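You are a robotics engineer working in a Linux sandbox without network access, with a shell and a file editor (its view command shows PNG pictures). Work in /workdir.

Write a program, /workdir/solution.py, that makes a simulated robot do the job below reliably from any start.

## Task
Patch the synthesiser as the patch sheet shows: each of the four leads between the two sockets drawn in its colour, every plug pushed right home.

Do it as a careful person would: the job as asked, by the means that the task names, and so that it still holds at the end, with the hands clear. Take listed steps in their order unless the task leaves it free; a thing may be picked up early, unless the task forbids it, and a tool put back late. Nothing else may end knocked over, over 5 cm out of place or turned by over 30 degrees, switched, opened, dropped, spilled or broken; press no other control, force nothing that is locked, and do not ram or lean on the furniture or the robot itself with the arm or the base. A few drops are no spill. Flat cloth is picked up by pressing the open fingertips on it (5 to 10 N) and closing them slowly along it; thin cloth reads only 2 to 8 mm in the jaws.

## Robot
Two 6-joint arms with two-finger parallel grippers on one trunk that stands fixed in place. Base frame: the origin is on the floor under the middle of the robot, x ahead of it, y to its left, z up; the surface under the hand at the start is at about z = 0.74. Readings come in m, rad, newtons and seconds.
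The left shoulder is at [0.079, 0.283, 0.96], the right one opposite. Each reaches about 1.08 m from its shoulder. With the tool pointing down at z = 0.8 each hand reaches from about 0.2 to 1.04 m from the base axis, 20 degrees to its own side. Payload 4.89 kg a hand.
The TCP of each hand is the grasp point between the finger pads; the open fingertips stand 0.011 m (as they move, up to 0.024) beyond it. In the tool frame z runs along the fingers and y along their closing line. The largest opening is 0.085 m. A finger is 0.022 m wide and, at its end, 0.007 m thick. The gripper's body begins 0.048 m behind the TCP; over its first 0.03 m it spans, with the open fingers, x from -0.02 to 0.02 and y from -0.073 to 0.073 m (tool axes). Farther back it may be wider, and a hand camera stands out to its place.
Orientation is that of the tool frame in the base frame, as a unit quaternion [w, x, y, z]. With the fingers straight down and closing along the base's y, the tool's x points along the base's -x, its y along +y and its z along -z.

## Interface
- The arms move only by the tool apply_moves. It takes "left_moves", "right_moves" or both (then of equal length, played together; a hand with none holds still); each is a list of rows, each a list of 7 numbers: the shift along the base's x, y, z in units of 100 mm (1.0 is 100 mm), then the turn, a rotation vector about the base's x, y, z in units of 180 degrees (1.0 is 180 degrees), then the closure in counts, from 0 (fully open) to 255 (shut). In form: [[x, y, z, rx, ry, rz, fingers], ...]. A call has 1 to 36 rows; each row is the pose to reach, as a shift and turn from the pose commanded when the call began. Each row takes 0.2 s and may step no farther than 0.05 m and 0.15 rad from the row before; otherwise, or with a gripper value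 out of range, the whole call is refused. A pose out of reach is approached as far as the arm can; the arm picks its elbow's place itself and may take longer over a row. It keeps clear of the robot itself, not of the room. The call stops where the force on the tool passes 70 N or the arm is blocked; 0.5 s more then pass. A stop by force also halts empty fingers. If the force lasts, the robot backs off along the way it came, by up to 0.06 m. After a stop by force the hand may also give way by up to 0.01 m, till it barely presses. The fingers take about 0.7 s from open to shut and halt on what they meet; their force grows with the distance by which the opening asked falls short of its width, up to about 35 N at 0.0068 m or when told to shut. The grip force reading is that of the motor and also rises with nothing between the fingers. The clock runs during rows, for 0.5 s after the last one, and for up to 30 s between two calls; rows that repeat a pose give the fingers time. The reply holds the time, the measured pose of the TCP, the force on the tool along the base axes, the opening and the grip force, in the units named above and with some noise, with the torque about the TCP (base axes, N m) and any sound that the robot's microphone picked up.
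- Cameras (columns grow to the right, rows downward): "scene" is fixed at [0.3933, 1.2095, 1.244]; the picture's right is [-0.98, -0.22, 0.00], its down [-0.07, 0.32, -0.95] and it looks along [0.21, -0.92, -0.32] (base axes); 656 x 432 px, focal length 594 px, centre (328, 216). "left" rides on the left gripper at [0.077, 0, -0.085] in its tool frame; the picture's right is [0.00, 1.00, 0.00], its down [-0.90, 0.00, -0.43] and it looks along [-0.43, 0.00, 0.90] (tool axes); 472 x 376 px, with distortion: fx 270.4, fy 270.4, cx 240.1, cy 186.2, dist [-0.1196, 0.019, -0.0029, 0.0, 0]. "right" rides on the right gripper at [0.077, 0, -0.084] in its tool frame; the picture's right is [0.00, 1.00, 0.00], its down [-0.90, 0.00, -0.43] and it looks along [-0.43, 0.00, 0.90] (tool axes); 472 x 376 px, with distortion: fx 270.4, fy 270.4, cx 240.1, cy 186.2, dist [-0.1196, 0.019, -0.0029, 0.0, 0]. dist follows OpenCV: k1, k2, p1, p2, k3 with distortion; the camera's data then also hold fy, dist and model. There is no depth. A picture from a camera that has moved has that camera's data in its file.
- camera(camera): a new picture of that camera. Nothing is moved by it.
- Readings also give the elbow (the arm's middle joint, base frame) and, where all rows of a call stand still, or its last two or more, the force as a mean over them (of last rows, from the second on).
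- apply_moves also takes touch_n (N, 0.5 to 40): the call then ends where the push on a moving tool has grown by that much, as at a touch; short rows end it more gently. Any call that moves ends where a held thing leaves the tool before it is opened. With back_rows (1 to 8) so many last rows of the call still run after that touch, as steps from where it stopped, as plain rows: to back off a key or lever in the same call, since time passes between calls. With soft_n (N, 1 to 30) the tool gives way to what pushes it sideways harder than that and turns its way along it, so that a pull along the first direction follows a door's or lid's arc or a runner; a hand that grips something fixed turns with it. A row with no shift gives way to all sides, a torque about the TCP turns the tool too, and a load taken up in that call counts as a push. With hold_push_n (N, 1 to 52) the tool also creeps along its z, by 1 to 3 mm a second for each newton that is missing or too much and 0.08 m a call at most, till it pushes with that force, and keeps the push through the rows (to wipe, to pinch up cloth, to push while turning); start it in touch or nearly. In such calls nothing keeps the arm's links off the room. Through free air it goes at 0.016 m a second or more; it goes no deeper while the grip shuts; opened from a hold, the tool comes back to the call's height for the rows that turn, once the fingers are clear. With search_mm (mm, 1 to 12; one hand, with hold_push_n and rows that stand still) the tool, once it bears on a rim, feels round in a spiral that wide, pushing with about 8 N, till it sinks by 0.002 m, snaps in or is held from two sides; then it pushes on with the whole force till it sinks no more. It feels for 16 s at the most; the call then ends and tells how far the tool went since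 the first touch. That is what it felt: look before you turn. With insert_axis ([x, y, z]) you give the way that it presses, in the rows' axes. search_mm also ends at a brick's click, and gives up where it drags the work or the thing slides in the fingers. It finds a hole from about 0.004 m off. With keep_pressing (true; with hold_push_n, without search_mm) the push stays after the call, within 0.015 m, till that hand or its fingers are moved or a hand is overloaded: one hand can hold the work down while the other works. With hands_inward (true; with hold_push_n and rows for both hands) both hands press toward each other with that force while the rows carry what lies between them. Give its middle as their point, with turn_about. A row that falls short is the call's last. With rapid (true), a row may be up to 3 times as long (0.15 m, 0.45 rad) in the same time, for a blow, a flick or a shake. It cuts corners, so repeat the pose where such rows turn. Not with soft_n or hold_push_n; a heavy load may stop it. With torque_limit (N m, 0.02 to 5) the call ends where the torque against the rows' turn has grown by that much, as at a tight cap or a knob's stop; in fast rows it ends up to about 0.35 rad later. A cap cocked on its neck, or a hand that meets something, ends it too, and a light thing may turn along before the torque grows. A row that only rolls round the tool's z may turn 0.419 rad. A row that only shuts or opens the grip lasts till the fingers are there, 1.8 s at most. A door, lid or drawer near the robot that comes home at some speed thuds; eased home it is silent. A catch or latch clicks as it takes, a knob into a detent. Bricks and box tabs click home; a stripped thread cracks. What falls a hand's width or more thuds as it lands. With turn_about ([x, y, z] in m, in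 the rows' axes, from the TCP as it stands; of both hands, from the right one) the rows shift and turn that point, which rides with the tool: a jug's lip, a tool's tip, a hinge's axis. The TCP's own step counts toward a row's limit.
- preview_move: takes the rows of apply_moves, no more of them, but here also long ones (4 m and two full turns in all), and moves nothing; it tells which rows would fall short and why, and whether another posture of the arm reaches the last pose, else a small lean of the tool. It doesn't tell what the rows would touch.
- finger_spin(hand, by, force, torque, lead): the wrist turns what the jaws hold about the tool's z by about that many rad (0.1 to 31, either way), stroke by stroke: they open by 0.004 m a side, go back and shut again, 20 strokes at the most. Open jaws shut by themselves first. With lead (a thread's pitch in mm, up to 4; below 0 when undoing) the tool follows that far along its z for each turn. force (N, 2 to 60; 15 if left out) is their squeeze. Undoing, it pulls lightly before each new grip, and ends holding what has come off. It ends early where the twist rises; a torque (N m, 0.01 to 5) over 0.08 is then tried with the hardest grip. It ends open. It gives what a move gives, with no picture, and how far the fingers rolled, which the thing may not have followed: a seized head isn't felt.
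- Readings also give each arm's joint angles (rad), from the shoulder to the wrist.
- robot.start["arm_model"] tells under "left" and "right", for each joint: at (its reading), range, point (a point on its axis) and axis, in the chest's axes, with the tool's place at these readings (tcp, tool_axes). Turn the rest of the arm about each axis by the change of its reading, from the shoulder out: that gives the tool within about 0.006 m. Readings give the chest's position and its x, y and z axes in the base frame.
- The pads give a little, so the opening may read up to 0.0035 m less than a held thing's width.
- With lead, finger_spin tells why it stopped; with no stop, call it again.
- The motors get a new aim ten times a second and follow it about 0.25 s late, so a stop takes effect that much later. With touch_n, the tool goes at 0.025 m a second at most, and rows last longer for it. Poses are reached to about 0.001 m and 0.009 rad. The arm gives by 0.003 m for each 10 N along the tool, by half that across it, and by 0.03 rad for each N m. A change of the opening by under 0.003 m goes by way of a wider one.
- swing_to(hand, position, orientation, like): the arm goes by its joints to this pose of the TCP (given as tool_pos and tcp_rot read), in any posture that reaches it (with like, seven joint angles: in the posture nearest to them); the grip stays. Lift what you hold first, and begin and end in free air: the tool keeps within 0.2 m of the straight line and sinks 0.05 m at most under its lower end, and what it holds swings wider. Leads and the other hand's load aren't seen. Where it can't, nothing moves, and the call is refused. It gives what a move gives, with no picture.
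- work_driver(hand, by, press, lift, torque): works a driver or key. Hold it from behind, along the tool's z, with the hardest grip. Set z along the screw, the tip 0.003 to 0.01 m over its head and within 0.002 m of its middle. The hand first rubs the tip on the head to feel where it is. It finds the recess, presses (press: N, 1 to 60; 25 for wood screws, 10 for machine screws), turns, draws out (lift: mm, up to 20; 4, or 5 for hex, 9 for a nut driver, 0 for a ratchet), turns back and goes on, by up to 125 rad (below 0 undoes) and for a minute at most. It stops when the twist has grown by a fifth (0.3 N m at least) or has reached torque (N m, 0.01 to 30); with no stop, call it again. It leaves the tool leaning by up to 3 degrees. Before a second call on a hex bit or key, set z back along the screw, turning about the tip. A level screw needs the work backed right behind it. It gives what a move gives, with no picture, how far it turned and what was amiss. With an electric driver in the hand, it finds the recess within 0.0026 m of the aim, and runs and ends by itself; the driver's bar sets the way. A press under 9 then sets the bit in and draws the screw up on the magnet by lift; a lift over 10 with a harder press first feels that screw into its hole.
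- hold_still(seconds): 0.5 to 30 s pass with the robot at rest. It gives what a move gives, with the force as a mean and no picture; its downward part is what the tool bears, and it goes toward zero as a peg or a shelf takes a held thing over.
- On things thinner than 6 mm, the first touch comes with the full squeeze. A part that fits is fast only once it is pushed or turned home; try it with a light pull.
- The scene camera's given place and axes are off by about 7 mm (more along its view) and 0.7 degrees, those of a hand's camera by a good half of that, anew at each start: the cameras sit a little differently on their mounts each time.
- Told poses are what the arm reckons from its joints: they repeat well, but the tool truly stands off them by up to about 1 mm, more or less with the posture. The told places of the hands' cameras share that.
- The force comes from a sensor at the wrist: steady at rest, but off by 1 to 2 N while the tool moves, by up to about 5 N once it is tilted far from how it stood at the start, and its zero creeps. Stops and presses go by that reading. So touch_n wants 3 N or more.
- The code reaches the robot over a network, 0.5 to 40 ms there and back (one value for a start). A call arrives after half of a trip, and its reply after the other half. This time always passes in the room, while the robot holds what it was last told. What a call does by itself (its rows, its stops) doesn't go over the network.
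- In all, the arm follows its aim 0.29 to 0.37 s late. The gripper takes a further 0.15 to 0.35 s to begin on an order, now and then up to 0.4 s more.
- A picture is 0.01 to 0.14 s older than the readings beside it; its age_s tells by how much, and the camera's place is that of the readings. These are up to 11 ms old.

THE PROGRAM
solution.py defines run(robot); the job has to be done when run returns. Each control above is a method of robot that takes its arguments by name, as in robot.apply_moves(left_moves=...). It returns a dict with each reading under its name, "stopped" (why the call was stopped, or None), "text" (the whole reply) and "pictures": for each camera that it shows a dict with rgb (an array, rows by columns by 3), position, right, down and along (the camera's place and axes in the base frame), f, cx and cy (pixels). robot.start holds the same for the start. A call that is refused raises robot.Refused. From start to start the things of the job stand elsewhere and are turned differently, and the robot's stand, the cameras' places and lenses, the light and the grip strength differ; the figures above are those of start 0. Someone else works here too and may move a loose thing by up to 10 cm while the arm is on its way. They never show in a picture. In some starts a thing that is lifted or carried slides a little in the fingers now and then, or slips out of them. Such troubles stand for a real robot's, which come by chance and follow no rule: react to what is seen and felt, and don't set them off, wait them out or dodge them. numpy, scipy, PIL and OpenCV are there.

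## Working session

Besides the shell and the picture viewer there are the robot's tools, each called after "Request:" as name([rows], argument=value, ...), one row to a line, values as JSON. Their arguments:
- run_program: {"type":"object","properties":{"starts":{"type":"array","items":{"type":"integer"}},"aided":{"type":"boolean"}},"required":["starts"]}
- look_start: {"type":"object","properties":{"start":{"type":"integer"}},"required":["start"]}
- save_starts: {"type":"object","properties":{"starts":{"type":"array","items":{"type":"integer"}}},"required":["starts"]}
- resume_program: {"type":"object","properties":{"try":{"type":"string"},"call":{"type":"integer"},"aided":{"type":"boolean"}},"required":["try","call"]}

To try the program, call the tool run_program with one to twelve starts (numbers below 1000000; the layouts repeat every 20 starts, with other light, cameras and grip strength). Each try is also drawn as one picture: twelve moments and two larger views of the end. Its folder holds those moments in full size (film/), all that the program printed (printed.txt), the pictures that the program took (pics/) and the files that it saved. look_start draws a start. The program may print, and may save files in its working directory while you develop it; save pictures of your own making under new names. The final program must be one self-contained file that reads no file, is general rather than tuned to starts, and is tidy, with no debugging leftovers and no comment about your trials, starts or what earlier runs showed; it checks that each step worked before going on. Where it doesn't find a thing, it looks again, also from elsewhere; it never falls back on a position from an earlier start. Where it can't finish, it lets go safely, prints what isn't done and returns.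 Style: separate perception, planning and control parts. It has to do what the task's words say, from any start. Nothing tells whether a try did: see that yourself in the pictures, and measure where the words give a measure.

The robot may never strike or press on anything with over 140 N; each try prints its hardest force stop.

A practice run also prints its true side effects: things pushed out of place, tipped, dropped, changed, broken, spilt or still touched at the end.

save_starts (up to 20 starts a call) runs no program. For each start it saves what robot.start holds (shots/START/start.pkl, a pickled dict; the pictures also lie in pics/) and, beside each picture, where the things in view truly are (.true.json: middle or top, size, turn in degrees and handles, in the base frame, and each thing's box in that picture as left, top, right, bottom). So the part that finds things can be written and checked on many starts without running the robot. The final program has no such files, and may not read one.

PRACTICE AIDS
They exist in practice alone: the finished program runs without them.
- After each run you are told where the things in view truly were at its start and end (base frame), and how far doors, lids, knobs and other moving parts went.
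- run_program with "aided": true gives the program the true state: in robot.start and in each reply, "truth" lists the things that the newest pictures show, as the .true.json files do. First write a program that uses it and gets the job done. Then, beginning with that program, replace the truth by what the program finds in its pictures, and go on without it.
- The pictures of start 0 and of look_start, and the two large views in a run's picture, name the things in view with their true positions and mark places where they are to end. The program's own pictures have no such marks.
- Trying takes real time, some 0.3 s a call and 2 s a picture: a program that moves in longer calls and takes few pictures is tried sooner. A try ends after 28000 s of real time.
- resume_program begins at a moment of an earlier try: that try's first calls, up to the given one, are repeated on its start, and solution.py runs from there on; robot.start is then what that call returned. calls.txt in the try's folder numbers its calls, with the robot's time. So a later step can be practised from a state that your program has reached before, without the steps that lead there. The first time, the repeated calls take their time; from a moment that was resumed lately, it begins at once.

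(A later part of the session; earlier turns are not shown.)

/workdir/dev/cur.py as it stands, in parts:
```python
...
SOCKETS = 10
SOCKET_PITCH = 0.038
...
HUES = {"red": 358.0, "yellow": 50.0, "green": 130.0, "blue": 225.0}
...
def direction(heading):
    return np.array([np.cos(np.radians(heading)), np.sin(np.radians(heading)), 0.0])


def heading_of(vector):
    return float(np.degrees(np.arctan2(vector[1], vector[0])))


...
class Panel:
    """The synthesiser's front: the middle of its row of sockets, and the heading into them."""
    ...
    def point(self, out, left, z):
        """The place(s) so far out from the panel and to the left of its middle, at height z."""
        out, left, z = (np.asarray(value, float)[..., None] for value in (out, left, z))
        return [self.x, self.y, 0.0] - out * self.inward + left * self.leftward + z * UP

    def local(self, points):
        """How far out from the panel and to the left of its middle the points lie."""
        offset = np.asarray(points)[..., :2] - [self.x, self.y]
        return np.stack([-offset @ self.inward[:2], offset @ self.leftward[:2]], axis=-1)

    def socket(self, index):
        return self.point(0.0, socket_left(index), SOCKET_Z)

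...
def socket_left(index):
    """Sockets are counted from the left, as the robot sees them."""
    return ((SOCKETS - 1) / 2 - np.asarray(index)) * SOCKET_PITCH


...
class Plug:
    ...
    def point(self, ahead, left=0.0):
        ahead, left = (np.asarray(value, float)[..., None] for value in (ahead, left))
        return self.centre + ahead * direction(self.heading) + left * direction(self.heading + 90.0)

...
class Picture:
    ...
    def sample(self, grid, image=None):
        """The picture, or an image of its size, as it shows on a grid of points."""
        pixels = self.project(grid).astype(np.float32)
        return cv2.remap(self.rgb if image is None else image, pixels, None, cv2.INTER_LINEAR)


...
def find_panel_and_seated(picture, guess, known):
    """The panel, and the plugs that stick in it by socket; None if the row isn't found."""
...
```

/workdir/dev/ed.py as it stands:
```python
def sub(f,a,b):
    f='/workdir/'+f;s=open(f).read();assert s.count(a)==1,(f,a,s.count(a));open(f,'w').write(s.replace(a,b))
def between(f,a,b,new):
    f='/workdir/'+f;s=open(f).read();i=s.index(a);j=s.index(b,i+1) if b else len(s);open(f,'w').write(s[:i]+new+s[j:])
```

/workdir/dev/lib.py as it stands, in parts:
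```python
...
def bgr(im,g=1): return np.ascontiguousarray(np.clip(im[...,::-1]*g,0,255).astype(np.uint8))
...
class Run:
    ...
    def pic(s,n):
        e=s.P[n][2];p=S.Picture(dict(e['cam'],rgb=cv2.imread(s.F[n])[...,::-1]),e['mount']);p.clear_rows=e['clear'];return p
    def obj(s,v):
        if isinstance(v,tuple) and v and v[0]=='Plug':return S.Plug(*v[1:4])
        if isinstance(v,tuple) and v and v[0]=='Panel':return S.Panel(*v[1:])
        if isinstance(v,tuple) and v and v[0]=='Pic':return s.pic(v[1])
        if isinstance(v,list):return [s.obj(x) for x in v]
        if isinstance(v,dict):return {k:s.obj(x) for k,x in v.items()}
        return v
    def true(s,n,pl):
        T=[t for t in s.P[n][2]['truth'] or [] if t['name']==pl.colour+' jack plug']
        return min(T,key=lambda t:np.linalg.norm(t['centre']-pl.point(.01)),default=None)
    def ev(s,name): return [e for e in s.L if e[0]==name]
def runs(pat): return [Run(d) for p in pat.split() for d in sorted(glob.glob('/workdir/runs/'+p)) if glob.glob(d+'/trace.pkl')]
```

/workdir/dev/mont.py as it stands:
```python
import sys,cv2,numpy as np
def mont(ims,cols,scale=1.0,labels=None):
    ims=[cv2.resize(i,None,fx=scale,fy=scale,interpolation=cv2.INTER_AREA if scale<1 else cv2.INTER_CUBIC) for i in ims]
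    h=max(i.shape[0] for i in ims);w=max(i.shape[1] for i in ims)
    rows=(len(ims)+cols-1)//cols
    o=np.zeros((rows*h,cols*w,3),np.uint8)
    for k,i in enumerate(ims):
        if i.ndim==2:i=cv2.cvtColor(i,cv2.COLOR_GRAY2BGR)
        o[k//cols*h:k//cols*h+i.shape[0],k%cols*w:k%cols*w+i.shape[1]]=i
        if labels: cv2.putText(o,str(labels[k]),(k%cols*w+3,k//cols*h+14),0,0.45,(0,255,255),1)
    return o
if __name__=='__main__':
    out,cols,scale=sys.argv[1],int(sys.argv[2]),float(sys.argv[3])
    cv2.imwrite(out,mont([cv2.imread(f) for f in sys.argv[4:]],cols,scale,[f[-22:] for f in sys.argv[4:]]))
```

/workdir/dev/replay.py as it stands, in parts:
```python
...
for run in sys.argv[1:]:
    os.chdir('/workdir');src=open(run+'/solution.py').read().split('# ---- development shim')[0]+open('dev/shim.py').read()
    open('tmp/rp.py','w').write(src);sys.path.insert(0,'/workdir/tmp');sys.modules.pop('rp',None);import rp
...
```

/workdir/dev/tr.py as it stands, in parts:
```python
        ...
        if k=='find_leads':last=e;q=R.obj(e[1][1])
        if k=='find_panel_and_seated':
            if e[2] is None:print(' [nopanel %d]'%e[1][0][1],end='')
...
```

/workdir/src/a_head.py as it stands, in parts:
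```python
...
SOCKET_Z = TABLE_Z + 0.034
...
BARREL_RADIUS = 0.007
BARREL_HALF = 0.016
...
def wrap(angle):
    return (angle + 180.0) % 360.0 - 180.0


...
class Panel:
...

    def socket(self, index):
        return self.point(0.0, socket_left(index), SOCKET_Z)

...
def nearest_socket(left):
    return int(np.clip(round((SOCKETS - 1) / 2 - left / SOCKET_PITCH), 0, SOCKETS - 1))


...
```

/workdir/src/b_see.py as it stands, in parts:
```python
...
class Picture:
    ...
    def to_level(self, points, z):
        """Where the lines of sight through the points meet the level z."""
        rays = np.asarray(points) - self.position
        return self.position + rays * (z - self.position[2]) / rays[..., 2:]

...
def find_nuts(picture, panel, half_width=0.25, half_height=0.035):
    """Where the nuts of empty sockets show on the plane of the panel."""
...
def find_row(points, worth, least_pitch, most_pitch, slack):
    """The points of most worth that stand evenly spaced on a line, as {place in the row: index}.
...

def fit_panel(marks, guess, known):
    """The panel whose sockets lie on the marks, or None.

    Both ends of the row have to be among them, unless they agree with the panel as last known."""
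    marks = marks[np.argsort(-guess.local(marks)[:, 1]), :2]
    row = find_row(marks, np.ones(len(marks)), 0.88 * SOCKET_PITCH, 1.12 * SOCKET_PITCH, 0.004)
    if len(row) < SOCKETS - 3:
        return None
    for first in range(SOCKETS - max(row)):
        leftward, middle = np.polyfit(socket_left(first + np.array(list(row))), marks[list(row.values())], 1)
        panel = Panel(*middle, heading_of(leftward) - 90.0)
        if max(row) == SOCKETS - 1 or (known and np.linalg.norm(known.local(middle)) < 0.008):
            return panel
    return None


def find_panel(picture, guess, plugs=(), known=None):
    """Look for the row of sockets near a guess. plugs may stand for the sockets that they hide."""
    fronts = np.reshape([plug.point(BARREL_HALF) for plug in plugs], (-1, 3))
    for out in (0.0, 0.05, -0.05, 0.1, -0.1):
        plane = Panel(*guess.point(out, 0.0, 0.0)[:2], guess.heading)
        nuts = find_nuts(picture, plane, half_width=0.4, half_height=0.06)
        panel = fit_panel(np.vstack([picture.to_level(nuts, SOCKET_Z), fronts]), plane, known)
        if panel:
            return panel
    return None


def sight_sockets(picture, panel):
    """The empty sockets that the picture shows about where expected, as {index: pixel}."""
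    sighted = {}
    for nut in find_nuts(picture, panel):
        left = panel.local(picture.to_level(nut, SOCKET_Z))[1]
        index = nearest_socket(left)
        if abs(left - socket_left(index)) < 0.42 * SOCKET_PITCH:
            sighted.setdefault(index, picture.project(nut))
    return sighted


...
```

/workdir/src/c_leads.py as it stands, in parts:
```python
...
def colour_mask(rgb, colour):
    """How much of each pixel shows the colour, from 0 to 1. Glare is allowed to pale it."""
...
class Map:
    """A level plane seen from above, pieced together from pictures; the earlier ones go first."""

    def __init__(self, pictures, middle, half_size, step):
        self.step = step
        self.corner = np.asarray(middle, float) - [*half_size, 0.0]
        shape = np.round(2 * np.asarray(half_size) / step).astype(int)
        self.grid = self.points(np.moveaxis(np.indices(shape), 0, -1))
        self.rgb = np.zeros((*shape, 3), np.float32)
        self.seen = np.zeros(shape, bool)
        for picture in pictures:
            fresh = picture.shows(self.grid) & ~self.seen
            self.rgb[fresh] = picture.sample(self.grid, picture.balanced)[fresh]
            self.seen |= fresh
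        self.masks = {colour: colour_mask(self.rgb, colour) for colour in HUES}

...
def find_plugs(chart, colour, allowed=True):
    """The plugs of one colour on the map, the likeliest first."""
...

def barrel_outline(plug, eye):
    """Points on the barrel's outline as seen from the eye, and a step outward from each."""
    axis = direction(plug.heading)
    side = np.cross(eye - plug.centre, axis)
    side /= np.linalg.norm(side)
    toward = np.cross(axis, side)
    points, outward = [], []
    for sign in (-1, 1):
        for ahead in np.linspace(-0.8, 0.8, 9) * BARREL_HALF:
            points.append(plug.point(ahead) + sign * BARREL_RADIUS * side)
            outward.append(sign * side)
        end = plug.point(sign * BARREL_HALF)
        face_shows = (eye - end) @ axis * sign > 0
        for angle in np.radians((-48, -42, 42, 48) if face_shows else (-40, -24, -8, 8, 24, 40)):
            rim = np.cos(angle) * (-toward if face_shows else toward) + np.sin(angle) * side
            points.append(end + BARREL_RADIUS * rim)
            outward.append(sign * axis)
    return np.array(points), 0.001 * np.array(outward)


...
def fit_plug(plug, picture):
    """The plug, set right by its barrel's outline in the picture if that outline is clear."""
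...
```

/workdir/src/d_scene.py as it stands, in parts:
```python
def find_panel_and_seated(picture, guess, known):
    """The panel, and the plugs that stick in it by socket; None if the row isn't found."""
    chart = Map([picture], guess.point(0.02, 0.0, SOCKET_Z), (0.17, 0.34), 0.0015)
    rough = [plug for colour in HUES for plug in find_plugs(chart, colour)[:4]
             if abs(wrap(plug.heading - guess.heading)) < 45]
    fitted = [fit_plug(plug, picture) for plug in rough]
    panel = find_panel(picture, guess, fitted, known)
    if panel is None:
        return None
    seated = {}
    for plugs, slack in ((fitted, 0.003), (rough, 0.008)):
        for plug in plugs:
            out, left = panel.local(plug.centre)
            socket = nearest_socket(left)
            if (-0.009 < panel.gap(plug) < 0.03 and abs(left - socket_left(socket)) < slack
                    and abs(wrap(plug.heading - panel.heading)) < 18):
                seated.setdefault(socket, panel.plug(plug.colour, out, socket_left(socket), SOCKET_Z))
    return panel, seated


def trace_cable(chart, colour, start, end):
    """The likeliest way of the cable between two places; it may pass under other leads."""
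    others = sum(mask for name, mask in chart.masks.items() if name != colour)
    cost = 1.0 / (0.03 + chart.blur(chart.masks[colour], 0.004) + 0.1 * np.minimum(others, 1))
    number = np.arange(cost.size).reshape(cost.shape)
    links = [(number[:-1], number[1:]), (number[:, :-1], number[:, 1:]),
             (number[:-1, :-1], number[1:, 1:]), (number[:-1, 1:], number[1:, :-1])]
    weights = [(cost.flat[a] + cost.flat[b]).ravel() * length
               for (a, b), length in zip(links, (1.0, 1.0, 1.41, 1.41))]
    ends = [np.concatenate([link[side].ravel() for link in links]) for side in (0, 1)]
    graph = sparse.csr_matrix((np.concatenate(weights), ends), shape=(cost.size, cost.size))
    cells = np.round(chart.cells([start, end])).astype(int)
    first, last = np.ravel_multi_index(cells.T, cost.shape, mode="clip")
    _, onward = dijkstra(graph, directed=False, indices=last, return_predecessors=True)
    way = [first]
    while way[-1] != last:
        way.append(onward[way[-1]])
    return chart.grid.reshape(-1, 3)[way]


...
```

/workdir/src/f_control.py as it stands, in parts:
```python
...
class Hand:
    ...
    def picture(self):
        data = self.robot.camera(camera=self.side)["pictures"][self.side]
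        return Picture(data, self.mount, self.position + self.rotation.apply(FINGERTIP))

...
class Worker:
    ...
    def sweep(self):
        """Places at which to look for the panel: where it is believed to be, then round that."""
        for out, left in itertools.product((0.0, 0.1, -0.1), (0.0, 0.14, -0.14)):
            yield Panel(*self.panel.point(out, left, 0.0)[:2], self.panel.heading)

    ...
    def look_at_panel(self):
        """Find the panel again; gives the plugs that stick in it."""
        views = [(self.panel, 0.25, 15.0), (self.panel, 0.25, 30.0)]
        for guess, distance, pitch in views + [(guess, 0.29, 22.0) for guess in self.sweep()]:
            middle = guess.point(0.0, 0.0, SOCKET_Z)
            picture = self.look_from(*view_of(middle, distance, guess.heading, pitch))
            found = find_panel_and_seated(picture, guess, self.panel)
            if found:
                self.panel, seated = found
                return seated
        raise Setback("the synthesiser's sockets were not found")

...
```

View /workdir/runs/009_start47/film.png

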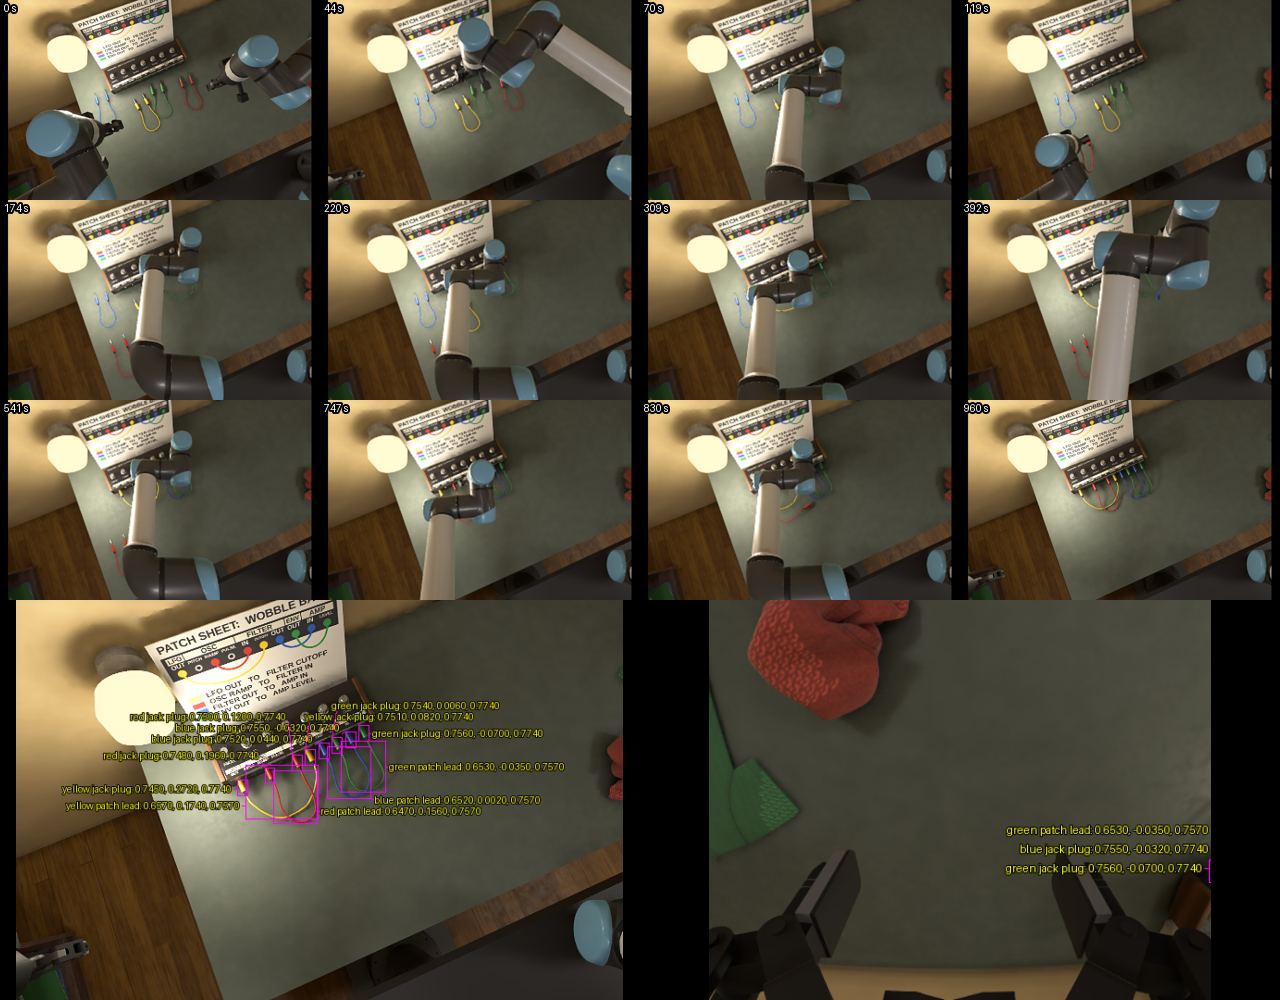

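```bash
cd /workdir && cat > tmp/t9.py <<'E'
import sys;sys.path.insert(0,'/workdir/dev')
from lib import *
from collections import Counter
C=Counter()
for R in runs('009_*'):
    M=[e for e in R.L if e[0]=='move']
    for i,e in enumerate(M):
        if e[2]['stopped']:C[e[3].split('/')[-1],str(e[2]['stopped'])[:70]]+=1
        for l in e[2]['text'].split('\n'):
            if 'heard' in l:C[l]+=1
for k,v in C.most_common():print(v,k)
for nm in ('009_start57','009_start53','009_start46'):
  R=Run(nm);print(nm,end='')
  for e in R.L:
    if e[0]=='find_plug_near':print('\n',e[1][0][1],end='')
    if e[0]=='move' and e[3].endswith('pick_up/close_on'):
        s=list(e[1])[0][:-6];r=e[2]
        print(' | z%.1f w%.1f g%.0f F%.0f%s'%((r[s+'_tool_pos'][2]-S.LYING_Z)*1e3,r[s+'_width']*1e3,r[s+'_gripper_force'],r[s+'_contact_force'][2],'!'*bool(r['stopped'])),end='')
    if e[0]=='view_held':f=R.obj(e[1][1]);t=R.true(e[1][0][1],f);print(' t%d'%t['tilt'],end='')
  print()
E
python tmp/t9.py | cut -c1-200
```

```text
96 heard: snap
8 ('close_on', 'stopped in row 1 (left hand): the held thing left the tool; the comman')
3 ('advance_to', 'stopped in row 11 (left hand): the force on the tool changed by as muc')
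3 ('enter', 'stopped in row 4 (left hand): it sank and bears again, or is held from')
2 ('advance_to', 'stopped in row 10 (left hand): the force on the tool changed by as muc')
2 ('close_on', 'stopped in row 1 (right hand): the held thing left the tool; the comma')
1 ('close_on', 'stopped in row 3 (right hand): the held thing left the tool; the comma')
1 ('set_down', 'stopped in row 7 (right hand): the force on the tool changed by as muc')
1 ('advance_to', 'stopped in row 10 (right hand): the force on the tool changed by as mu')
1 ('enter', 'stopped in row 4 (right hand): it sank and bears again, or is held fro')
1 ('advance_to', 'stopped in row 13 (right hand): the force on the tool changed by as mu')
1 ('advance_to', 'stopped in row 14 (left hand): the force on the tool changed by as muc')
1 ('close_on', 'stopped in row 2 (right hand): the held thing left the tool; the comma')
1 ('set_down', 'stopped in row 7 (left hand): the force on the tool changed by as much')
009_start57
 12 | z17.8 w13.6 g39 F0 | z17.6 w14.0 g5 F0! | z17.6 w13.6 g39 F0 | z21.6 w13.6 g39 F-0
 17 | z18.9 w14.0 g6 F1 | z18.3 w13.6 g5 F7 | z18.3 w13.6 g45 F6 | z18.2 w13.6 g45 F1
 22 | z18.7 w14.0 g5 F1 | z18.0 w13.6 g6 F6 | z18.0 w13.6 g43 F7 | z18.9 w13.6 g43 F0 t90
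 27 | z18.2 w22.0 g0 F1 | z18.2 w13.6 g4 F0! | z18.1 w13.6 g43 F0 | z21.8 w13.6 g44 F-0 t91
 32 | z18.1 w14.0 g4 F1 | z17.2 w13.6 g5 F6 | z17.3 w13.6 g42 F4 | z18.1 w13.6 g42 F0
 37 | z18.0 w14.0 g0 F0 | z18.0 w14.0 g36 F0! | z18.0 w13.6 g43 F0 | z21.4 w13.6 g44 F0 t88
 42 | z19.4 w14.0 g4 F0 | z18.0 w13.6 g5 F6 | z17.7 w13.6 g42 F5 | z18.5 w13.6 g42 F0 t90
 47 | z18.5 w14.0 g4 F0 | z17.6 w13.6 g5 F7 | z17.5 w13.6 g44 F7 | z18.4 w13.6 g43 F1 t90
 52 | z19.0 w13.6 g4 F0 | z17.6 w13.6 g4 F4 | z17.6 w13.6 g42 F4 | z18.5 w13.6 g43 F0 t90
 57 | z18.8 w22.0 g0 F0 | z18.7 w14.0 g3 F-0! | z18.6 w13.6 g38 F-0 | z22.0 w13.6 g38 F-1
 62 | z18.5 w14.0 g22 F0 | z17.2 w14.0 g17 F5 | z17.2 w13.6 g45 F5 | z17.9 w13.6 g45 F-0 t90
 67 | z18.9 w13.6 g23 F1 | z17.4 w13.6 g6 F5 | z17.4 w13.6 g45 F4 | z18.2 w13.6 g45 F0 t90
009_start53
 12 | z18.3 w14.1 g4 F1 | z17.3 w13.6 g3 F7 | z17.3 w13.6 g26 F8 | z18.2 w13.6 g26 F0
 17 | z18.0 w14.1 g4 F0 | z17.2 w14.1 g3 F6 | z17.2 w13.6 g28 F7 | z18.1 w13.6 g28 F1 t90
 22 | z18.3 w14.1 g4 F0 | z17.4 w13.6 g3 F6 | z17.4 w13.6 g27 F7 | z18.1 w13.6 g27 F0 t90
 27 | z18.6 w14.1 g3 F1 | z17.5 w13.6 g3 F6 | z17.4 w13.6 g28 F8 | z18.0 w13.6 g28 F1 t90
 32 | z18.7 w14.1 g6 F1 | z18.3 w13.6 g6 F6 | z18.2 w13.6 g28 F7 | z18.3 w13.6 g28 F-0 t90
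 37 | z18.1 w14.1 g28 F1 | z18.0 w14.1 g28 F9 | z18.0 w14.1 g28 F9 | z18.1 w14.1 g28 F1
 42 | z18.9 w14.1 g4 F0 | z17.4 w13.6 g4 F6 | z17.4 w13.6 g28 F6 | z18.3 w13.6 g28 F1 t90
 47 | z18.8 w13.6 g3 F1 | z17.4 w13.6 g3 F5 | z17.4 w13.6 g26 F6 | z18.4 w13.6 g26 F1 t90
 52 | z18.3 w14.1 g27 F0 | z16.9 w13.6 g5 F5 | z16.8 w13.6 g28 F5 | z18.2 w13.6 g28 F-1
 57 | z18.5 w14.1 g3 F-0 | z16.8 w13.6 g3 F4 | z16.6 w13.6 g26 F4 | z18.6 w13.6 g26 F-1 t94
 62 | z18.7 w13.6 g4 F-0 | z16.7 w13.6 g4 F4 | z16.5 w13.6 g26 F4 | z18.5 w13.6 g26 F-0 t90
009_start46
 12 | z19.3 w13.9 g3 F-0 | z16.8 w13.5 g3 F4 | z16.7 w13.5 g21 F4 | z18.7 w13.5 g21 F-0
 17 | z18.2 w13.9 g3 F-0 | z17.6 w13.5 g2 F5 | z17.7 w13.5 g22 F6 | z18.1 w13.5 g21 F-0 t90
 22 | z18.4 w13.5 g3 F0 | z16.9 w13.5 g3 F4 | z16.9 w13.5 g21 F4 | z18.0 w13.5 g21 F-0 t90
 27 | z18.4 w13.9 g3 F0 | z17.6 w13.5 g3 F6 | z17.6 w13.5 g20 F7 | z18.3 w13.5 g21 F0
 32 | z18.5 w13.5 g2 F0 | z17.6 w13.5 g2 F7 | z17.6 w13.5 g22 F8 | z18.0 w13.5 g21 F0
 37 | z18.7 w13.5 g3 F1 | z17.5 w13.5 g3 F7 | z17.5 w13.5 g22 F8 | z18.4 w13.5 g22 F1
 42 | z18.2 w13.5 g2 F0 | z17.6 w13.5 g2 F6 | z17.6 w13.5 g21 F8 | z18.3 w13.5 g21 F0 t90
 47 | z18.1 w13.5 g2 F0 | z17.5 w13.5 g2 F6 | z17.5 w13.5 g22 F7 | z18.5 w13.5 g22 F-0 t87
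 52 | z19.3 w13.9 g3 F0 | z17.5 w13.5 g3 F5 | z17.5 w13.5 g21 F5 | z18.4 w13.5 g21 F0 t90
 57 | z17.7 w13.5 g3 F0 | z17.5 w13.5 g3 F7 | z17.5 w13.5 g21 F8 | z18.5 w13.5 g22 F0 t85
 62 | z18.9 w13.9 g3 F1 | z17.5 w13.5 g3 F5 | z17.5 w13.5 g21 F5 | z18.2 w13.5 g21 F0
 67 | z18.3 w13.9 g3 F0 | z17.3 w13.5 g2 F6 | z17.4 w13.5 g22 F6 | z18.3 w13.5 g22 F1 t90
 72 | z18.6 w13.5 g3 F1 | z17.5 w13.5 g3 F7 | z17.5 w13.5 g22 F8 | z18.2 w13.5 g21 F0 t90
```

```bash
cd /workdir && cat > tmp/t9.py <<'E'
import sys;sys.path.insert(0,'/workdir/dev')
from lib import *
A=[];ims=[];lab=[]
for R in runs('009_*'):
  cur=None
  for e in R.L:
    if e[0]=='find_leads':q=R.obj(e[1][1])
    if e[0]=='find_plug_near':
        f=R.obj(e[2][0]);t0=R.true(e[1][0][1],f)['tilt'];zs=[]
    if e[0]=='move' and e[3].endswith('pick_up/close_on'):
        s=list(e[1])[0][:-6];r=e[2];zs.append('%.1f/%.0f/g%.0f'%((r[s+'_tool_pos'][2]-S.LYING_Z)*1e3,r[s+'_contact_force'][2],r[s+'_gripper_force']))
    if e[0]=='view_held':
        f=R.obj(e[1][1]);n=e[1][0][1];t=R.true(n,f);v=e[2];d=(np.array(t['centre'])-f.point(.01))*1e3
        A.append([t['tilt'],d@S.direction(f.heading),d@S.direction(f.heading+90),d[2],v['ahead']*1e3,v['left']*1e3,v['stretch']*1e3,(t['yaw']-f.heading)%180-90])
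        cur=abs(t['tilt']-90)>1.5
        if cur:print('\n',R.name[9:],n,f.colour[0],'t%d->%d'%(t0,t['tilt']),zs[:2],np.round(A[-1][1:],1),end='')
    if e[0]=='move' and cur and (e[3].endswith('enter') or e[3].endswith('enter/advance_to')):
        s=list(e[1])[0][:-6];p=np.array(e[2][s+'_tool_pos']);print(' gap%.0f z%.1f Fz%.0f'%((q.local(p)[0]-.018)*1e3,(p[2]-.0175-S.SOCKET_Z)*1e3,e[2][s+'_contact_force'][2]),end='')
A=np.array(A);print('\n',A.mean(0),A.std(0))
E
python tmp/t9.py | cut -c1-200
```

```text
 41 43 y t90->94 ['18.6/0/g4', '17.1/5/g4'] [-0.2 -0.6 -0.3  1.7  1.2  0.7  0. ] gap19 z-2.2 Fz-3
 43 53 r t85->88 ['18.4/-0/g4', '16.9/3/g5'] [-0.7 -1.5 -0.3  0.3  0.8 -1.2 -0.7] gap18 z0.8 Fz3
 43 58 r t87->86 ['18.4/0/g0', '18.3/-0/g5'] [ 0.2 -0.2  0.5  2.7  0.1 -1.8  1.1] gap27 z1.7 Fz0 gap17 z2.9 Fz-0
 46 48 g t86->87 ['18.1/0/g2', '17.5/6/g2'] [-0.4 -0.3  0.3 -1.   0.6 -2.5  1.3] gap18 z1.3 Fz4
 46 58 r t84->85 ['17.7/0/g3', '17.5/7/g3'] [ 0.4 -0.1 -0.   0.5  0.9 -2.5 -1.7] gap28 z1.0 Fz1 gap18 z2.6 Fz-0
 52 58 b t86->93 ['18.9/0/g4', '17.1/4/g4'] [ 1.7  0.4 -0.2  1.7  0.8 -0.3 -0.2] gap19 z-1.8 Fz-1 gap13 z-0.7 Fz-0
 53 58 b t90->94 ['18.5/-0/g3', '16.8/4/g3'] [ 0.7 -0.7  0.9  0.3 -0.3 -0.2  0.6] gap27 z-2.0 Fz-2 gap16 z-2.9 Fz-1
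 57 38 y t88->88 ['18.0/0/g0', '18.0/0/g36'] [-1.1  0.2 -0.   0.2  0.5 -1.3  0.4] gap17 z1.4 Fz3
 [89.9167 -0.1013 -0.0856 -0.0495  0.4013  0.4743 -1.0102  0.0501] [1.0769 0.6988 0.5873 0.3093 0.8777 0.3855 0.6009 0.4058]
```

```bash
cd /workdir && cat > tmp/t10.py <<'E'
import sys;sys.path.insert(0,'/workdir/dev')
from lib import *
G=[];ims=[];lab=[]
for R in runs(sys.argv[1]):
    for e in R.ev('find_panel_and_seated'):
        n=e[1][0][1];p=R.pic(n);g=R.obj(e[1][1])
        r=S.find_panel_and_seated(p,g,g)
        if not r or (e[2] and set(r[1])!=set(e[2][1])):print('DIFF',R.name,n,r and sorted(r[1]));continue
        for s,q in r[1].items():
            gap=r[0].gap(q)*1e3;G.append((s,gap))
            if gap<-2 or gap>1:
                st=p.sample(r[0].point(np.arange(-.025,.06,.0004)[:,None],S.socket_left(s)-np.arange(-.018,.018,.0004)[None],S.SOCKET_Z))
                ims.append(bgr(st,1.6));lab.append('%s %d %.1f'%(R.name[9:],n,gap))
G=np.array(G)
for s in sorted(set(G[:,0])):x=G[G[:,0]==s,1];print(int(s),len(x),np.round(np.percentile(x,[0,5,50,95,100]),1),(x<-2).sum(),(x>1).sum())
if ims:cv2.imwrite('tmp/a.png',mont(ims[:42],14,1,lab[:42]))
E
time python tmp/t10.py '009_*'
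```

```text
0 107 [-3.2 -1.7 -0.6 -0.1  0.2] 3 0
2 53 [-1.3 -0.9 -0.4  0.   0.3] 0 0
4 37 [-1.2 -0.6 -0.1  0.5  0.9] 0 0
5 109 [-3.5 -0.5 -0.1  1.5  2.3] 1 10
6 48 [-3.5 -0.4 -0.   2.   2.8] 2 11
7 115 [-6.5 -4.8 -0.3  1.   2.6] 20 6
8 57 [-4.7 -2.  -0.1  2.2  3.2] 2 8
9 123 [-6.1 -5.1 -0.2  1.8  4.1] 24 8
real	2m3.717s
user	2m0.893s
sys	0m2.260s
```

View /workdir/tmp/a.png

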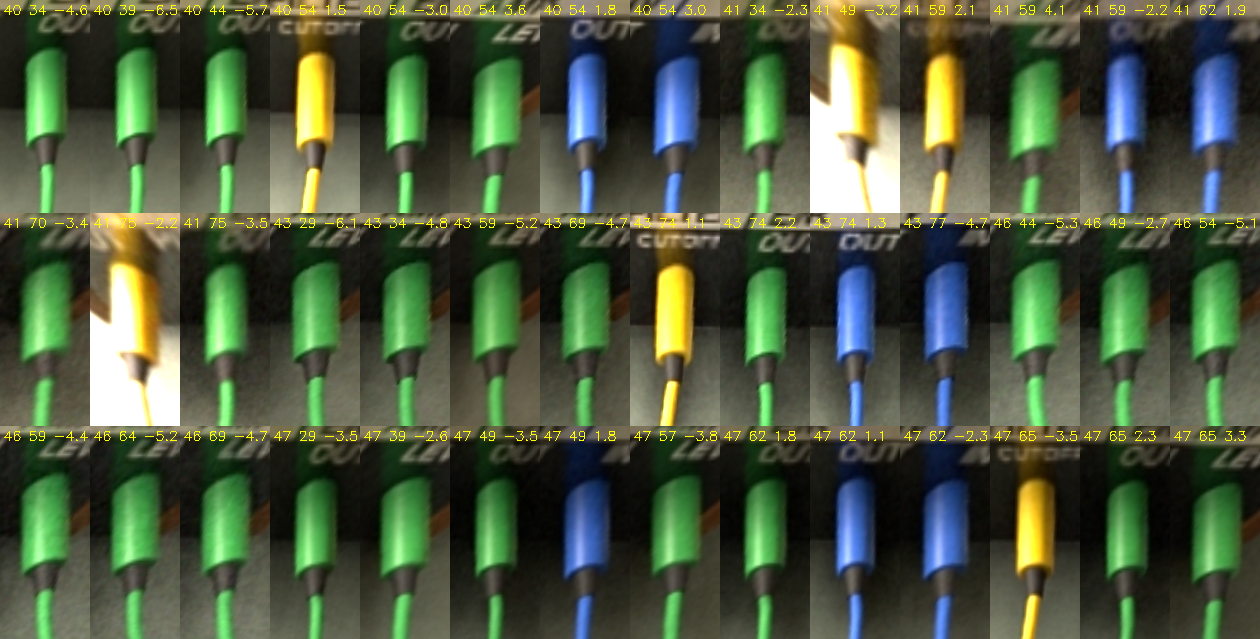

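```bash
cd /workdir && python - <<'E'
import sys;sys.path.insert(0,'dev')
from ed import *
sub('src/c_leads.py','def __init__(self, pictures, middle, half_size, step):','def __init__(self, pictures, middle, half_size, step, mask=colour_mask):')
sub('src/c_leads.py','{colour: colour_mask(self.rgb, colour) for colour in HUES}','{colour: mask(self.rgb, colour) for colour in HUES}')
sub('src/d_scene.py','(0.17, 0.34), 0.0015)','(0.17, 0.34), 0.0015, without_reflections)')
between('src/b_see.py','    for first in range(SOCKETS - max(row)):','def find_panel(','''    places, marks = np.array(list(row)), marks[list(row.values())]
    leftward, middle = np.polyfit(socket_left(places), marks, 1)
    fit = least_squares(lambda values: (Panel(*values).socket(places)[:, :2] - marks).ravel() / 0.0005,
                        [*middle, heading_of(leftward) - 90.0], loss="soft_l1", x_scale="jac")
    row_middle = Panel(*fit.x)
    if places.max() == SOCKETS - 1:
        return row_middle
    for hidden in range(SOCKETS - places.max()):
        middle = row_middle.point(0.0, hidden * SOCKET_PITCH, 0.0)
        if known and np.linalg.norm(known.local(middle)) < 0.008:
            return Panel(*middle[:2], row_middle.heading)
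    return None


''')
E
time python tmp/t10.py '009_*'
```

```text
DIFF 009_start40 67 [0, 5, 6, 7, 8, 9]
DIFF 009_start41 39 [7, 9]
DIFF 009_start41 49 [5, 7, 8, 9]
DIFF 009_start41 54 [5, 6, 7, 8, 9]
DIFF 009_start41 59 [5, 6, 7, 8, 9]
DIFF 009_start41 62 [5, 6, 7, 8, 9]
DIFF 009_start41 65 [5, 6, 7, 8, 9]
DIFF 009_start41 70 [5, 6, 7, 8, 9]
DIFF 009_start41 75 [4, 5, 6, 7, 8, 9]
DIFF 009_start43 59 [2, 4, 5, 7, 9]
DIFF 009_start47 29 [7, 9]
DIFF 009_start47 34 [5, 7, 9]
DIFF 009_start47 44 [5, 7, 8, 9]
DIFF 009_start47 49 [5, 6, 7, 8, 9]
DIFF 009_start47 52 [5, 6, 7, 8, 9]
DIFF 009_start47 57 [5, 6, 7, 8, 9]
DIFF 009_start47 62 [0, 5, 6, 7, 8, 9]
DIFF 009_start47 65 [5, 6, 7, 8, 9]
DIFF 009_start47 68 [5, 6, 7, 8, 9]
DIFF 009_start47 71 [5, 6, 7, 8, 9]
DIFF 009_start47 74 [5, 6, 7, 8, 9]
DIFF 009_start47 77 [5, 6, 7, 8, 9]
DIFF 009_start47 80 [0, 5, 6, 7, 8, 9]
DIFF 009_start47 83 [0, 5, 6, 7, 8, 9]
DIFF 009_start47 88 [4, 5, 6, 7, 8, 9]
DIFF 009_start49 24 [5]
DIFF 009_start49 29 [5]
DIFF 009_start49 34 [5, 9]
DIFF 009_start49 39 [5, 7, 9]
DIFF 009_start49 49 [2, 4, 5, 7, 9]
DIFF 009_start49 54 [2, 4, 5, 7, 9]
DIFF 009_start49 59 [2, 4, 5, 7, 8, 9]
DIFF 009_start49 64 [2, 4, 5, 6, 7, 8, 9]
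DIFF 009_start52 39 [5, 7, 9]
DIFF 009_start52 54 [2, 4, 5, 7, 8, 9]
DIFF 009_start52 59 [2, 4, 5, 6, 7, 8, 9]
DIFF 009_start53 54 [0, 4, 5, 7, 9]
DIFF 009_start53 59 [2, 4, 5, 7, 8, 9]
DIFF 009_start53 64 [4, 5, 6, 7, 8, 9]
DIFF 009_start55 39 [5, 7, 9]
DIFF 009_start55 44 [5, 7, 8, 9]
DIFF 009_start55 47 [5, 7, 8, 9]
DIFF 009_start55 52 [5, 6, 7, 8, 9]
DIFF 009_start55 62 [5, 6, 7, 8, 9]
DIFF 009_start55 65 [5, 6, 7, 8, 9]
DIFF 009_start55 70 [0, 4, 5, 6, 7, 8, 9]
DIFF 009_start55 73 [0, 4, 5, 6, 7, 8, 9]
DIFF 009_start55 76 [0, 4, 5, 6, 7, 8, 9]
DIFF 009_start57 44 [5, 7, 9]
0 58 [-2.2 -1.4 -0.5 -0.1  0.1] 1 0
2 26 [-1.2 -1.  -0.3 -0.1 -0.1] 0 0
4 22 [-4.3 -0.8 -0.2  0.1  0.1] 1 0
5 62 [-1.  -0.5 -0.2  0.2  0.5] 0 0
6 20 [-0.5 -0.4 -0.1  0.1  0.1] 0 0
7 69 [-5.4 -0.6 -0.2  0.1  0.2] 3 0
8 22 [-4.8 -0.2 -0.1  0.3  0.5] 1 0
9 76 [-6.1 -4.8 -0.2  0.1  0.2] 10 0
real	2m14.257s
user	2m0.108s
sys	0m3.926s
```

```bash
cd /workdir && python - <<'E'
import sys;sys.path.insert(0,'dev')
from ed import *
sub('src/c_leads.py',', step, mask=colour_mask):',', step):')
sub('src/c_leads.py','{colour: mask(self.rgb, colour) for colour in HUES}','{colour: colour_mask(self.rgb, colour) for colour in HUES}')
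between('src/b_see.py','def fit_panel(','def sight_sockets','''def fit_panel(marks):
    """The panel whose sockets lie on the marks, given as {socket: place}; a few may be off."""
    sockets, places = list(marks), np.array(list(marks.values()))[:, :2]
    leftward, middle = np.polyfit(socket_left(sockets), places, 1)

    def errors(values):
        return (Panel(*values).socket(sockets)[:, :2] - places).ravel() / 0.0005

    first_fit = [*middle, heading_of(leftward) - 90.0]
    return Panel(*least_squares(errors, first_fit, loss="soft_l1", x_scale="jac").x)


def find_panel(picture, guess, plugs=()):
    """Look for the row of sockets near a guess; None unless both of its ends show.

    plugs may stand for the sockets that they hide."""
    fronts = np.reshape([plug.point(BARREL_HALF) for plug in plugs], (-1, 3))
    for out in (0.0, 0.05, -0.05, 0.1, -0.1):
        plane = guess.shifted(out, 0.0)
        nuts = find_nuts(picture, plane, half_width=0.4, half_height=0.06)
        marks = np.vstack([picture.to_level(nuts, SOCKET_Z), fronts])
        marks = marks[np.argsort(-plane.local(marks)[:, 1]), :2]
        row = find_row(marks, np.ones(len(marks)), 0.88 * SOCKET_PITCH, 1.12 * SOCKET_PITCH,
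                       0.006 if plugs else 0.004)
        if len(row) >= SOCKETS - 3 and SOCKETS - 1 in row:
            return fit_panel({socket: marks[index] for socket, index in row.items()})
    return None


''')
sub('src/a_head.py','''    def socket(self, index):''','''    def shifted(self, out, left):
        return Panel(*self.point(out, left, 0.0)[:2], self.heading)

    def socket(self, index):''')
sub('src/c_leads.py','''def barrel_outline(plug, eye):
    """Points on the barrel's outline as seen from the eye, and a step outward from each."""
    axis = direction(plug.heading)
    side = np.cross(eye - plug.centre, axis)
    side /= np.linalg.norm(side)
    toward = np.cross(axis, side)
''','''def barrel_axes(plug, eye):
    """Unit vectors along the barrel, across it as seen from the eye, and toward the eye."""
    axis = direction(plug.heading)
    side = np.cross(eye - plug.centre, axis)
    side /= np.linalg.norm(side)
    return axis, side, np.cross(axis, side)


def barrel_outline(plug, eye):
    """Points on the barrel's outline as seen from the eye, and a step outward from each."""
    axis, side, toward = barrel_axes(plug, eye)
''')
between('src/d_scene.py','def find_panel_and_seated(','def trace_cable','''def find_seated(picture, panel, socket):
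    """The plug whose barrel shows on this socket's axis, or None."""
    step = 0.0005
    out = np.arange(-0.008, 0.07, step)
    length = round(2 * BARREL_HALF / step)
    mouth = panel.plug("", 0.0, socket_left(socket), SOCKET_Z)
    _, side, toward = barrel_axes(mouth, picture.position)
    angles = np.radians(np.arange(-50, 51, 10))[:, None]
    skin = mouth.point(-out[:, None]) + BARREL_RADIUS * (np.cos(angles) * toward + np.sin(angles) * side)
    strip = picture.sample(skin, picture.balanced)
    colour = max(HUES, key=lambda name: colour_mask(strip, name).sum())
    mask = colour_mask(strip, colour)
    rise = ndimage.gaussian_filter1d((mask * strip.max(axis=2)).mean(axis=1), 2.0, order=1)
    fall = ndimage.maximum_filter1d(-rise, 11)
    front = np.argmax(rise[:-length - 4] + fall[length + 4:])
    if np.percentile(mask[front:front + length].mean(axis=1), 25) < 0.4:
        return None
    rough = panel.plug(colour, out[front] + BARREL_HALF, socket_left(socket), SOCKET_Z)
    fitted = fit_plug(rough, picture)
    return panel.plug(colour, out[front] + BARREL_HALF, panel.local(fitted.centre)[1], SOCKET_Z)


def read_sockets(picture, panel):
    """The panel, set right by what shows at each socket, and the plugs in it by socket.

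    None if the panel isn't about there."""
    marks = {}
    for nut in picture.to_level(find_nuts(picture, panel, half_height=0.02), SOCKET_Z):
        socket = nearest_socket(panel.local(nut)[1])
        if np.linalg.norm(nut - panel.socket(socket)) < 0.006:
            marks.setdefault(socket, nut)
    seated = {socket: plug for socket in range(SOCKETS)
              if socket not in marks and (plug := find_seated(picture, panel, socket))}
    marks.update({socket: plug.point(BARREL_HALF) for socket, plug in seated.items()})
    if len(marks) < SOCKETS - 2:
        return None
    panel = fit_panel(marks)
    misses = np.linalg.norm(panel.socket(list(marks)) - list(marks.values()), axis=1)
    if np.sum(misses < 0.002) < SOCKETS - 3:
        return None
    return panel, {socket: panel.plug(plug.colour, panel.local(plug.centre)[0], socket_left(socket), SOCKET_Z)
                   for socket, plug in seated.items()}


def find_moved_panel(picture, guess):
    """As read_sockets, for a panel that may stand anywhere in the picture."""
    chart = Map([picture], guess.point(0.02, 0.0, SOCKET_Z), (0.17, 0.34), 0.0015)
    plugs = [fit_plug(plug, picture) for colour in HUES for plug in find_plugs(chart, colour)[:4]
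             if abs(wrap(plug.heading - guess.heading)) < 45]
    panel = find_panel(picture, guess, plugs)
    return panel and read_sockets(picture, panel)


''')
sub('src/f_control.py','find_panel_and_seated(picture, guess, self.panel)','read_sockets(picture, self.panel) or find_moved_panel(picture, guess)')
sub('src/f_control.py','Panel(*self.panel.point(out, left, 0.0)[:2], self.panel.heading)','self.panel.shifted(out, left)')
sub('dev/shim.py','find_panel_and_seated','read_sockets find_moved_panel')
sub('dev/tr.py',"k=='find_panel_and_seated'","k in('find_panel_and_seated','read_sockets')")
E
cat > tmp/t10.py <<'E'
import sys;sys.path.insert(0,'/workdir/dev')
from lib import *
G=[];ims=[];lab=[];Q=[];last=[]
op=np.percentile
def pc(x,k):v=op(x,k);last.append(v);return v
S.np=types.SimpleNamespace(**{k:getattr(np,k) for k in dir(np) if k[0]!='_' and k not in('core','distutils','matlib','f2py','testing','typing')});S.np.percentile=pc
of=S.fit_plug;fl=[]
def ff(a,b):r=of(a,b);fl.append(r);return r
S.fit_plug=ff
for R in runs(sys.argv[1]):
    for e in R.ev('find_panel_and_seated')+R.ev('read_sockets'):
        n=e[1][0][1];p=R.pic(n);g=R.obj(e[1][1])
        r=S.read_sockets(p,g)
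        if not r or (e[2] and set(r[1])!=set(e[2][1])):print('DIFF',R.name,n,r and sorted(r[1]))
        if not r or not e[2]:continue
        for s in range(10):
            x=S.find_seated(p,r[0],s);Q.append((s,s in e[2][1],last[-1],r[0].gap(fl[-1])*1e3 if x else 0))
        for s,q in r[1].items():
            gap=r[0].gap(q)*1e3;G.append((s,gap))
G=np.array(G);Q=np.array(Q)
for s in sorted(set(G[:,0])):x=G[G[:,0]==s,1];a=Q[(Q[:,0]==s)&(Q[:,1]==1)];b=Q[(Q[:,0]==s)&(Q[:,1]==0)];print(int(s),len(x),np.round(op(x,[0,5,50,95,100]),1),'fit',np.round(op(a[:,3],[0,5,50,95,100]),1),'cover',op(a[:,2],[0,5,50]).round(2),b[:,2].max().round(2))
E
time python tmp/t10.py '009_* 008_*' | tail -30
```

```text
DIFF 008_start104 33 [7, 9]
0 119 [-0.7 -0.5 -0.2  0.1  1. ] fit [-1.6 -1.4 -0.6 -0.2  1.2] cover [0.53 0.56 0.64] 0.0
2 62 [-0.4 -0.3 -0.1  0.2  0.3] fit [-1.6 -1.  -0.6 -0.3  0. ] cover [0.64 0.69 0.83] 0.0
4 44 [-0.6 -0.5 -0.1  0.1  0.8] fit [-0.8 -0.7 -0.4 -0.2 -0.1] cover [0.82 0.85 0.94] 0.0
5 119 [-0.5 -0.3 -0.1  0.3  0.6] fit [-0.9 -0.6 -0.3 -0.   0.2] cover [0.84 0.95 1.  ] 0.0
6 54 [-0.4 -0.3 -0.   0.3  5.2] fit [-0.9 -0.6 -0.4 -0.1  4.7] cover [0.92 0.94 0.97] 0.0
7 139 [-0.6 -0.3 -0.   0.3  0.6] fit [-1.2 -0.7 -0.4 -0.   0.2] cover [0.88 0.89 0.91] 0.89
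8 65 [-0.4 -0.3 -0.   0.2  0.3] fit [-0.8 -0.6 -0.3 -0.1  0. ] cover [0.95 0.95 0.97] 0.0
9 149 [-0.6 -0.4 -0.1  0.2  0.4] fit [-1.3 -0.6 -0.3  0.1  0.3] cover [0.86 0.87 0.89] 0.0
real	2m18.212s
user	2m10.118s
sys	0m1.443s
```

```bash
cd /workdir && cat > tmp/t11.py <<'E'
import sys;sys.path.insert(0,'/workdir/dev')
from lib import *
R=Run('008_start104');e=R.ev('find_panel_and_seated')[-1];r=S.read_sockets(R.pic(79),R.obj(e[1][1]));print({s:round(r[0].gap(q)*1e3,1) for s,q in r[1].items()})
for R in runs('009_*'):
    print(R.name,end=' ');prev=None;st=None
    for e in R.L:
        if e[0]=='next_step':st=e[2]
        if e[0]=='find_leads':
            cur={c:np.array([p[2] for p in l['loose']]) for c,l in e[2]['leads'].items()};q=R.obj(e[1][1])
            if len(cur)<4:print('[%d: %d leads]'%(e[1][0][0][1],len(cur)),end='');continue
            if prev:
                for c in cur:
                    if c!=st['plug'][1] and len(cur[c]):
                        d=S.cdist(cur[c],prev[c]).min(1).max()
                        if d>.02:print('%d %s moved %.0f in %s %s;'%(e[1][0][0][1],c[0],d*1e3,st['kind'][:4],st['plug'][1][0]),end=' ')
            else:q0=q
            prev=cur
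    print('panel moved',np.round(q0.local(q.point(0,0,0))*1e3,1),round(q.heading-q0.heading,1))
E
python tmp/t11.py | cut -c1-260
```

```text
{0: -0.1, 2: -0.1, 4: -0.1, 5: -0.1, 6: 1.9, 7: -0.1, 8: -0.1, 9: -0.1}
009_start40 panel moved [-1.3  0. ] -0.3
009_start41 panel moved [-2.9  0.9] -0.1
009_start43 15 g moved 90 in Carr r; panel moved [-0.7  0.5] 0.0
009_start45 panel moved [-1.3  0.2] 0.1
009_start46 30 g moved 78 in Carr r; panel moved [-0.9  0.4] -0.1
009_start47 panel moved [-1.8  0.1] -0.0
009_start49 panel moved [-0.5 -1. ] -0.1
009_start52 panel moved [-1.1  0.1] -0.1
009_start53 panel moved [-0.4 -0.7] -0.3
009_start55 panel moved [-1.3 -0.2] -0.2
009_start56 [15: 3 leads]27 g moved 57 in Carr r; panel moved [-1.   0.1] 0.1
009_start57 panel moved [-1.1 -0.4] 0.1
```

```bash
cd /workdir && python dev/tr.py 009_start56 0,4 | cut -c1-150 | head -6; cp tmp/a.png tmp/b1.png; python dev/tr.py 009_start43 0,4 | cut -c1-150| head -8; cp tmp/a.png tmp/b2.png;python dev/tr.py 009_start46 3,7 | cut -c1-150| head -9; python -c "
import cv2,numpy as np
cv2.imwrite('tmp/a.png',np.vstack([cv2.imread('tmp/'+f) for f in('b1.png','b2.png','a.png')]))"
```

```text
== 009_start56
 10 Conn y 5 [0.06 0.01] 15  (z0 t90 e 0.4 -0.6 1) held 1.7 0.4 -0.3 (z0.1 t90)* 16
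 17 Conn y 0 [0.07 0.07] 25  (z0 t90 e 0.8 -0.6 0) held 0.9 -0.5 -1.1 (z-0.3 t90)* 16
 22 Carr r 1 [ 0.11 -0.21] -25 ->[0.25 0.08] (z0 t90 e 0.7 -0.1 0)
 27 Conn r 4 [0.25 0.  ] 0  (z0 t87 e 0.6 -0.7 -0) held 0.3 -0.0 -0.7 (z0.2 t90)* 14 18
 32 Conn r 2 [0.21 0.13] 90  (z0 t90 e -0.6 -1.4 -0) held 0.7 -0.2 -0.8 (z-0.2 t90)* 15
== 009_start43
 10 Carr r 1 [ 0.1 -0.2] -15 ->[ 0.25 -0.24] (z0 t90 e -0.4 1.8 -0)
 15 Carr g 0 [ 0.14 -0.16] 10 ->[ 0.2  -0.16] (z0 t90 e -0.1 1.9 0) [stop close_on 1N]
 20 Conn g 7 [ 0.2  -0.16] 0  (z0 t89 e -0.1 1.3 1) held 0.4 0.5 -1.1 (z-0.5 t90)* 14 17
 25 Conn g 9 [ 0.18 -0.25] -95  (z0 t90 e -1.7 -0.2 0) held 1.4 0.7 -1.1 (z-0.2 t90) [advance_to heard: snap] 14 18
 30 Carr b 0 [0.14 0.17] -25 ->[ 0.25 -0.08] (z0 t90 e -1.9 1.6 1)
 35 Conn y 5 [0.09 0.01] 5  (z0 t90 e -0.4 2.5 1) held 0.8 0.7 -0.2 (z-0.3 t90)* 15
 40 Conn y 0 [0.08 0.07] 30  (z0 t90 e 0.8 0.4 1) held 1.2 -0.1 -0.3 (z0.4 t90)* 13 17
== 009_start46
 10 Carr b 0 [0.12 0.19] -15 ->[0.25 0.32] (z0 t90 e -0.1 0.2 -0)
 15 Conn y 5 [0.08 0.01] 5  (z0 t90 e -1.1 1.1 1) held 1.7 0.9 -0.3 (z-0.2 t90)* 14 19
 20 Conn y 0 [0.08 0.07] 30  (z0 t90 e -0.8 -0.3 -0) held 0.7 -0.1 -0.8 (z0.4 t90)* 16
 25 Carr r 1 [ 0.11 -0.23] -10 ->[0.25 0.12] (z0 t90 e -0.4 -0.1 0)
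 30 Carr g 1 [ 0.14 -0.15] 10 ->[ 0.2  -0.12] (z0 t86 e -0.9 0.5 1) room [16. 30.]
 35 Carr g 0 [ 0.2  -0.19] -10 ->[ 0.2  -0.12] (z0 t88 e -0.4 0.8 -0)
 40 Conn g 9 [ 0.22 -0.2 ] -10  (z0 t90 e -1.8 0.2 1) held 0.5 0.6 -1.5 (z-0.2 t90)* 14 17
 45 Conn g 7 [ 0.13 -0.07] 50  (z0 t86 e 0.1 1.5 -2) held -1.0 0.6 -2.5 (z0.3 t87)* 14 14 17
```

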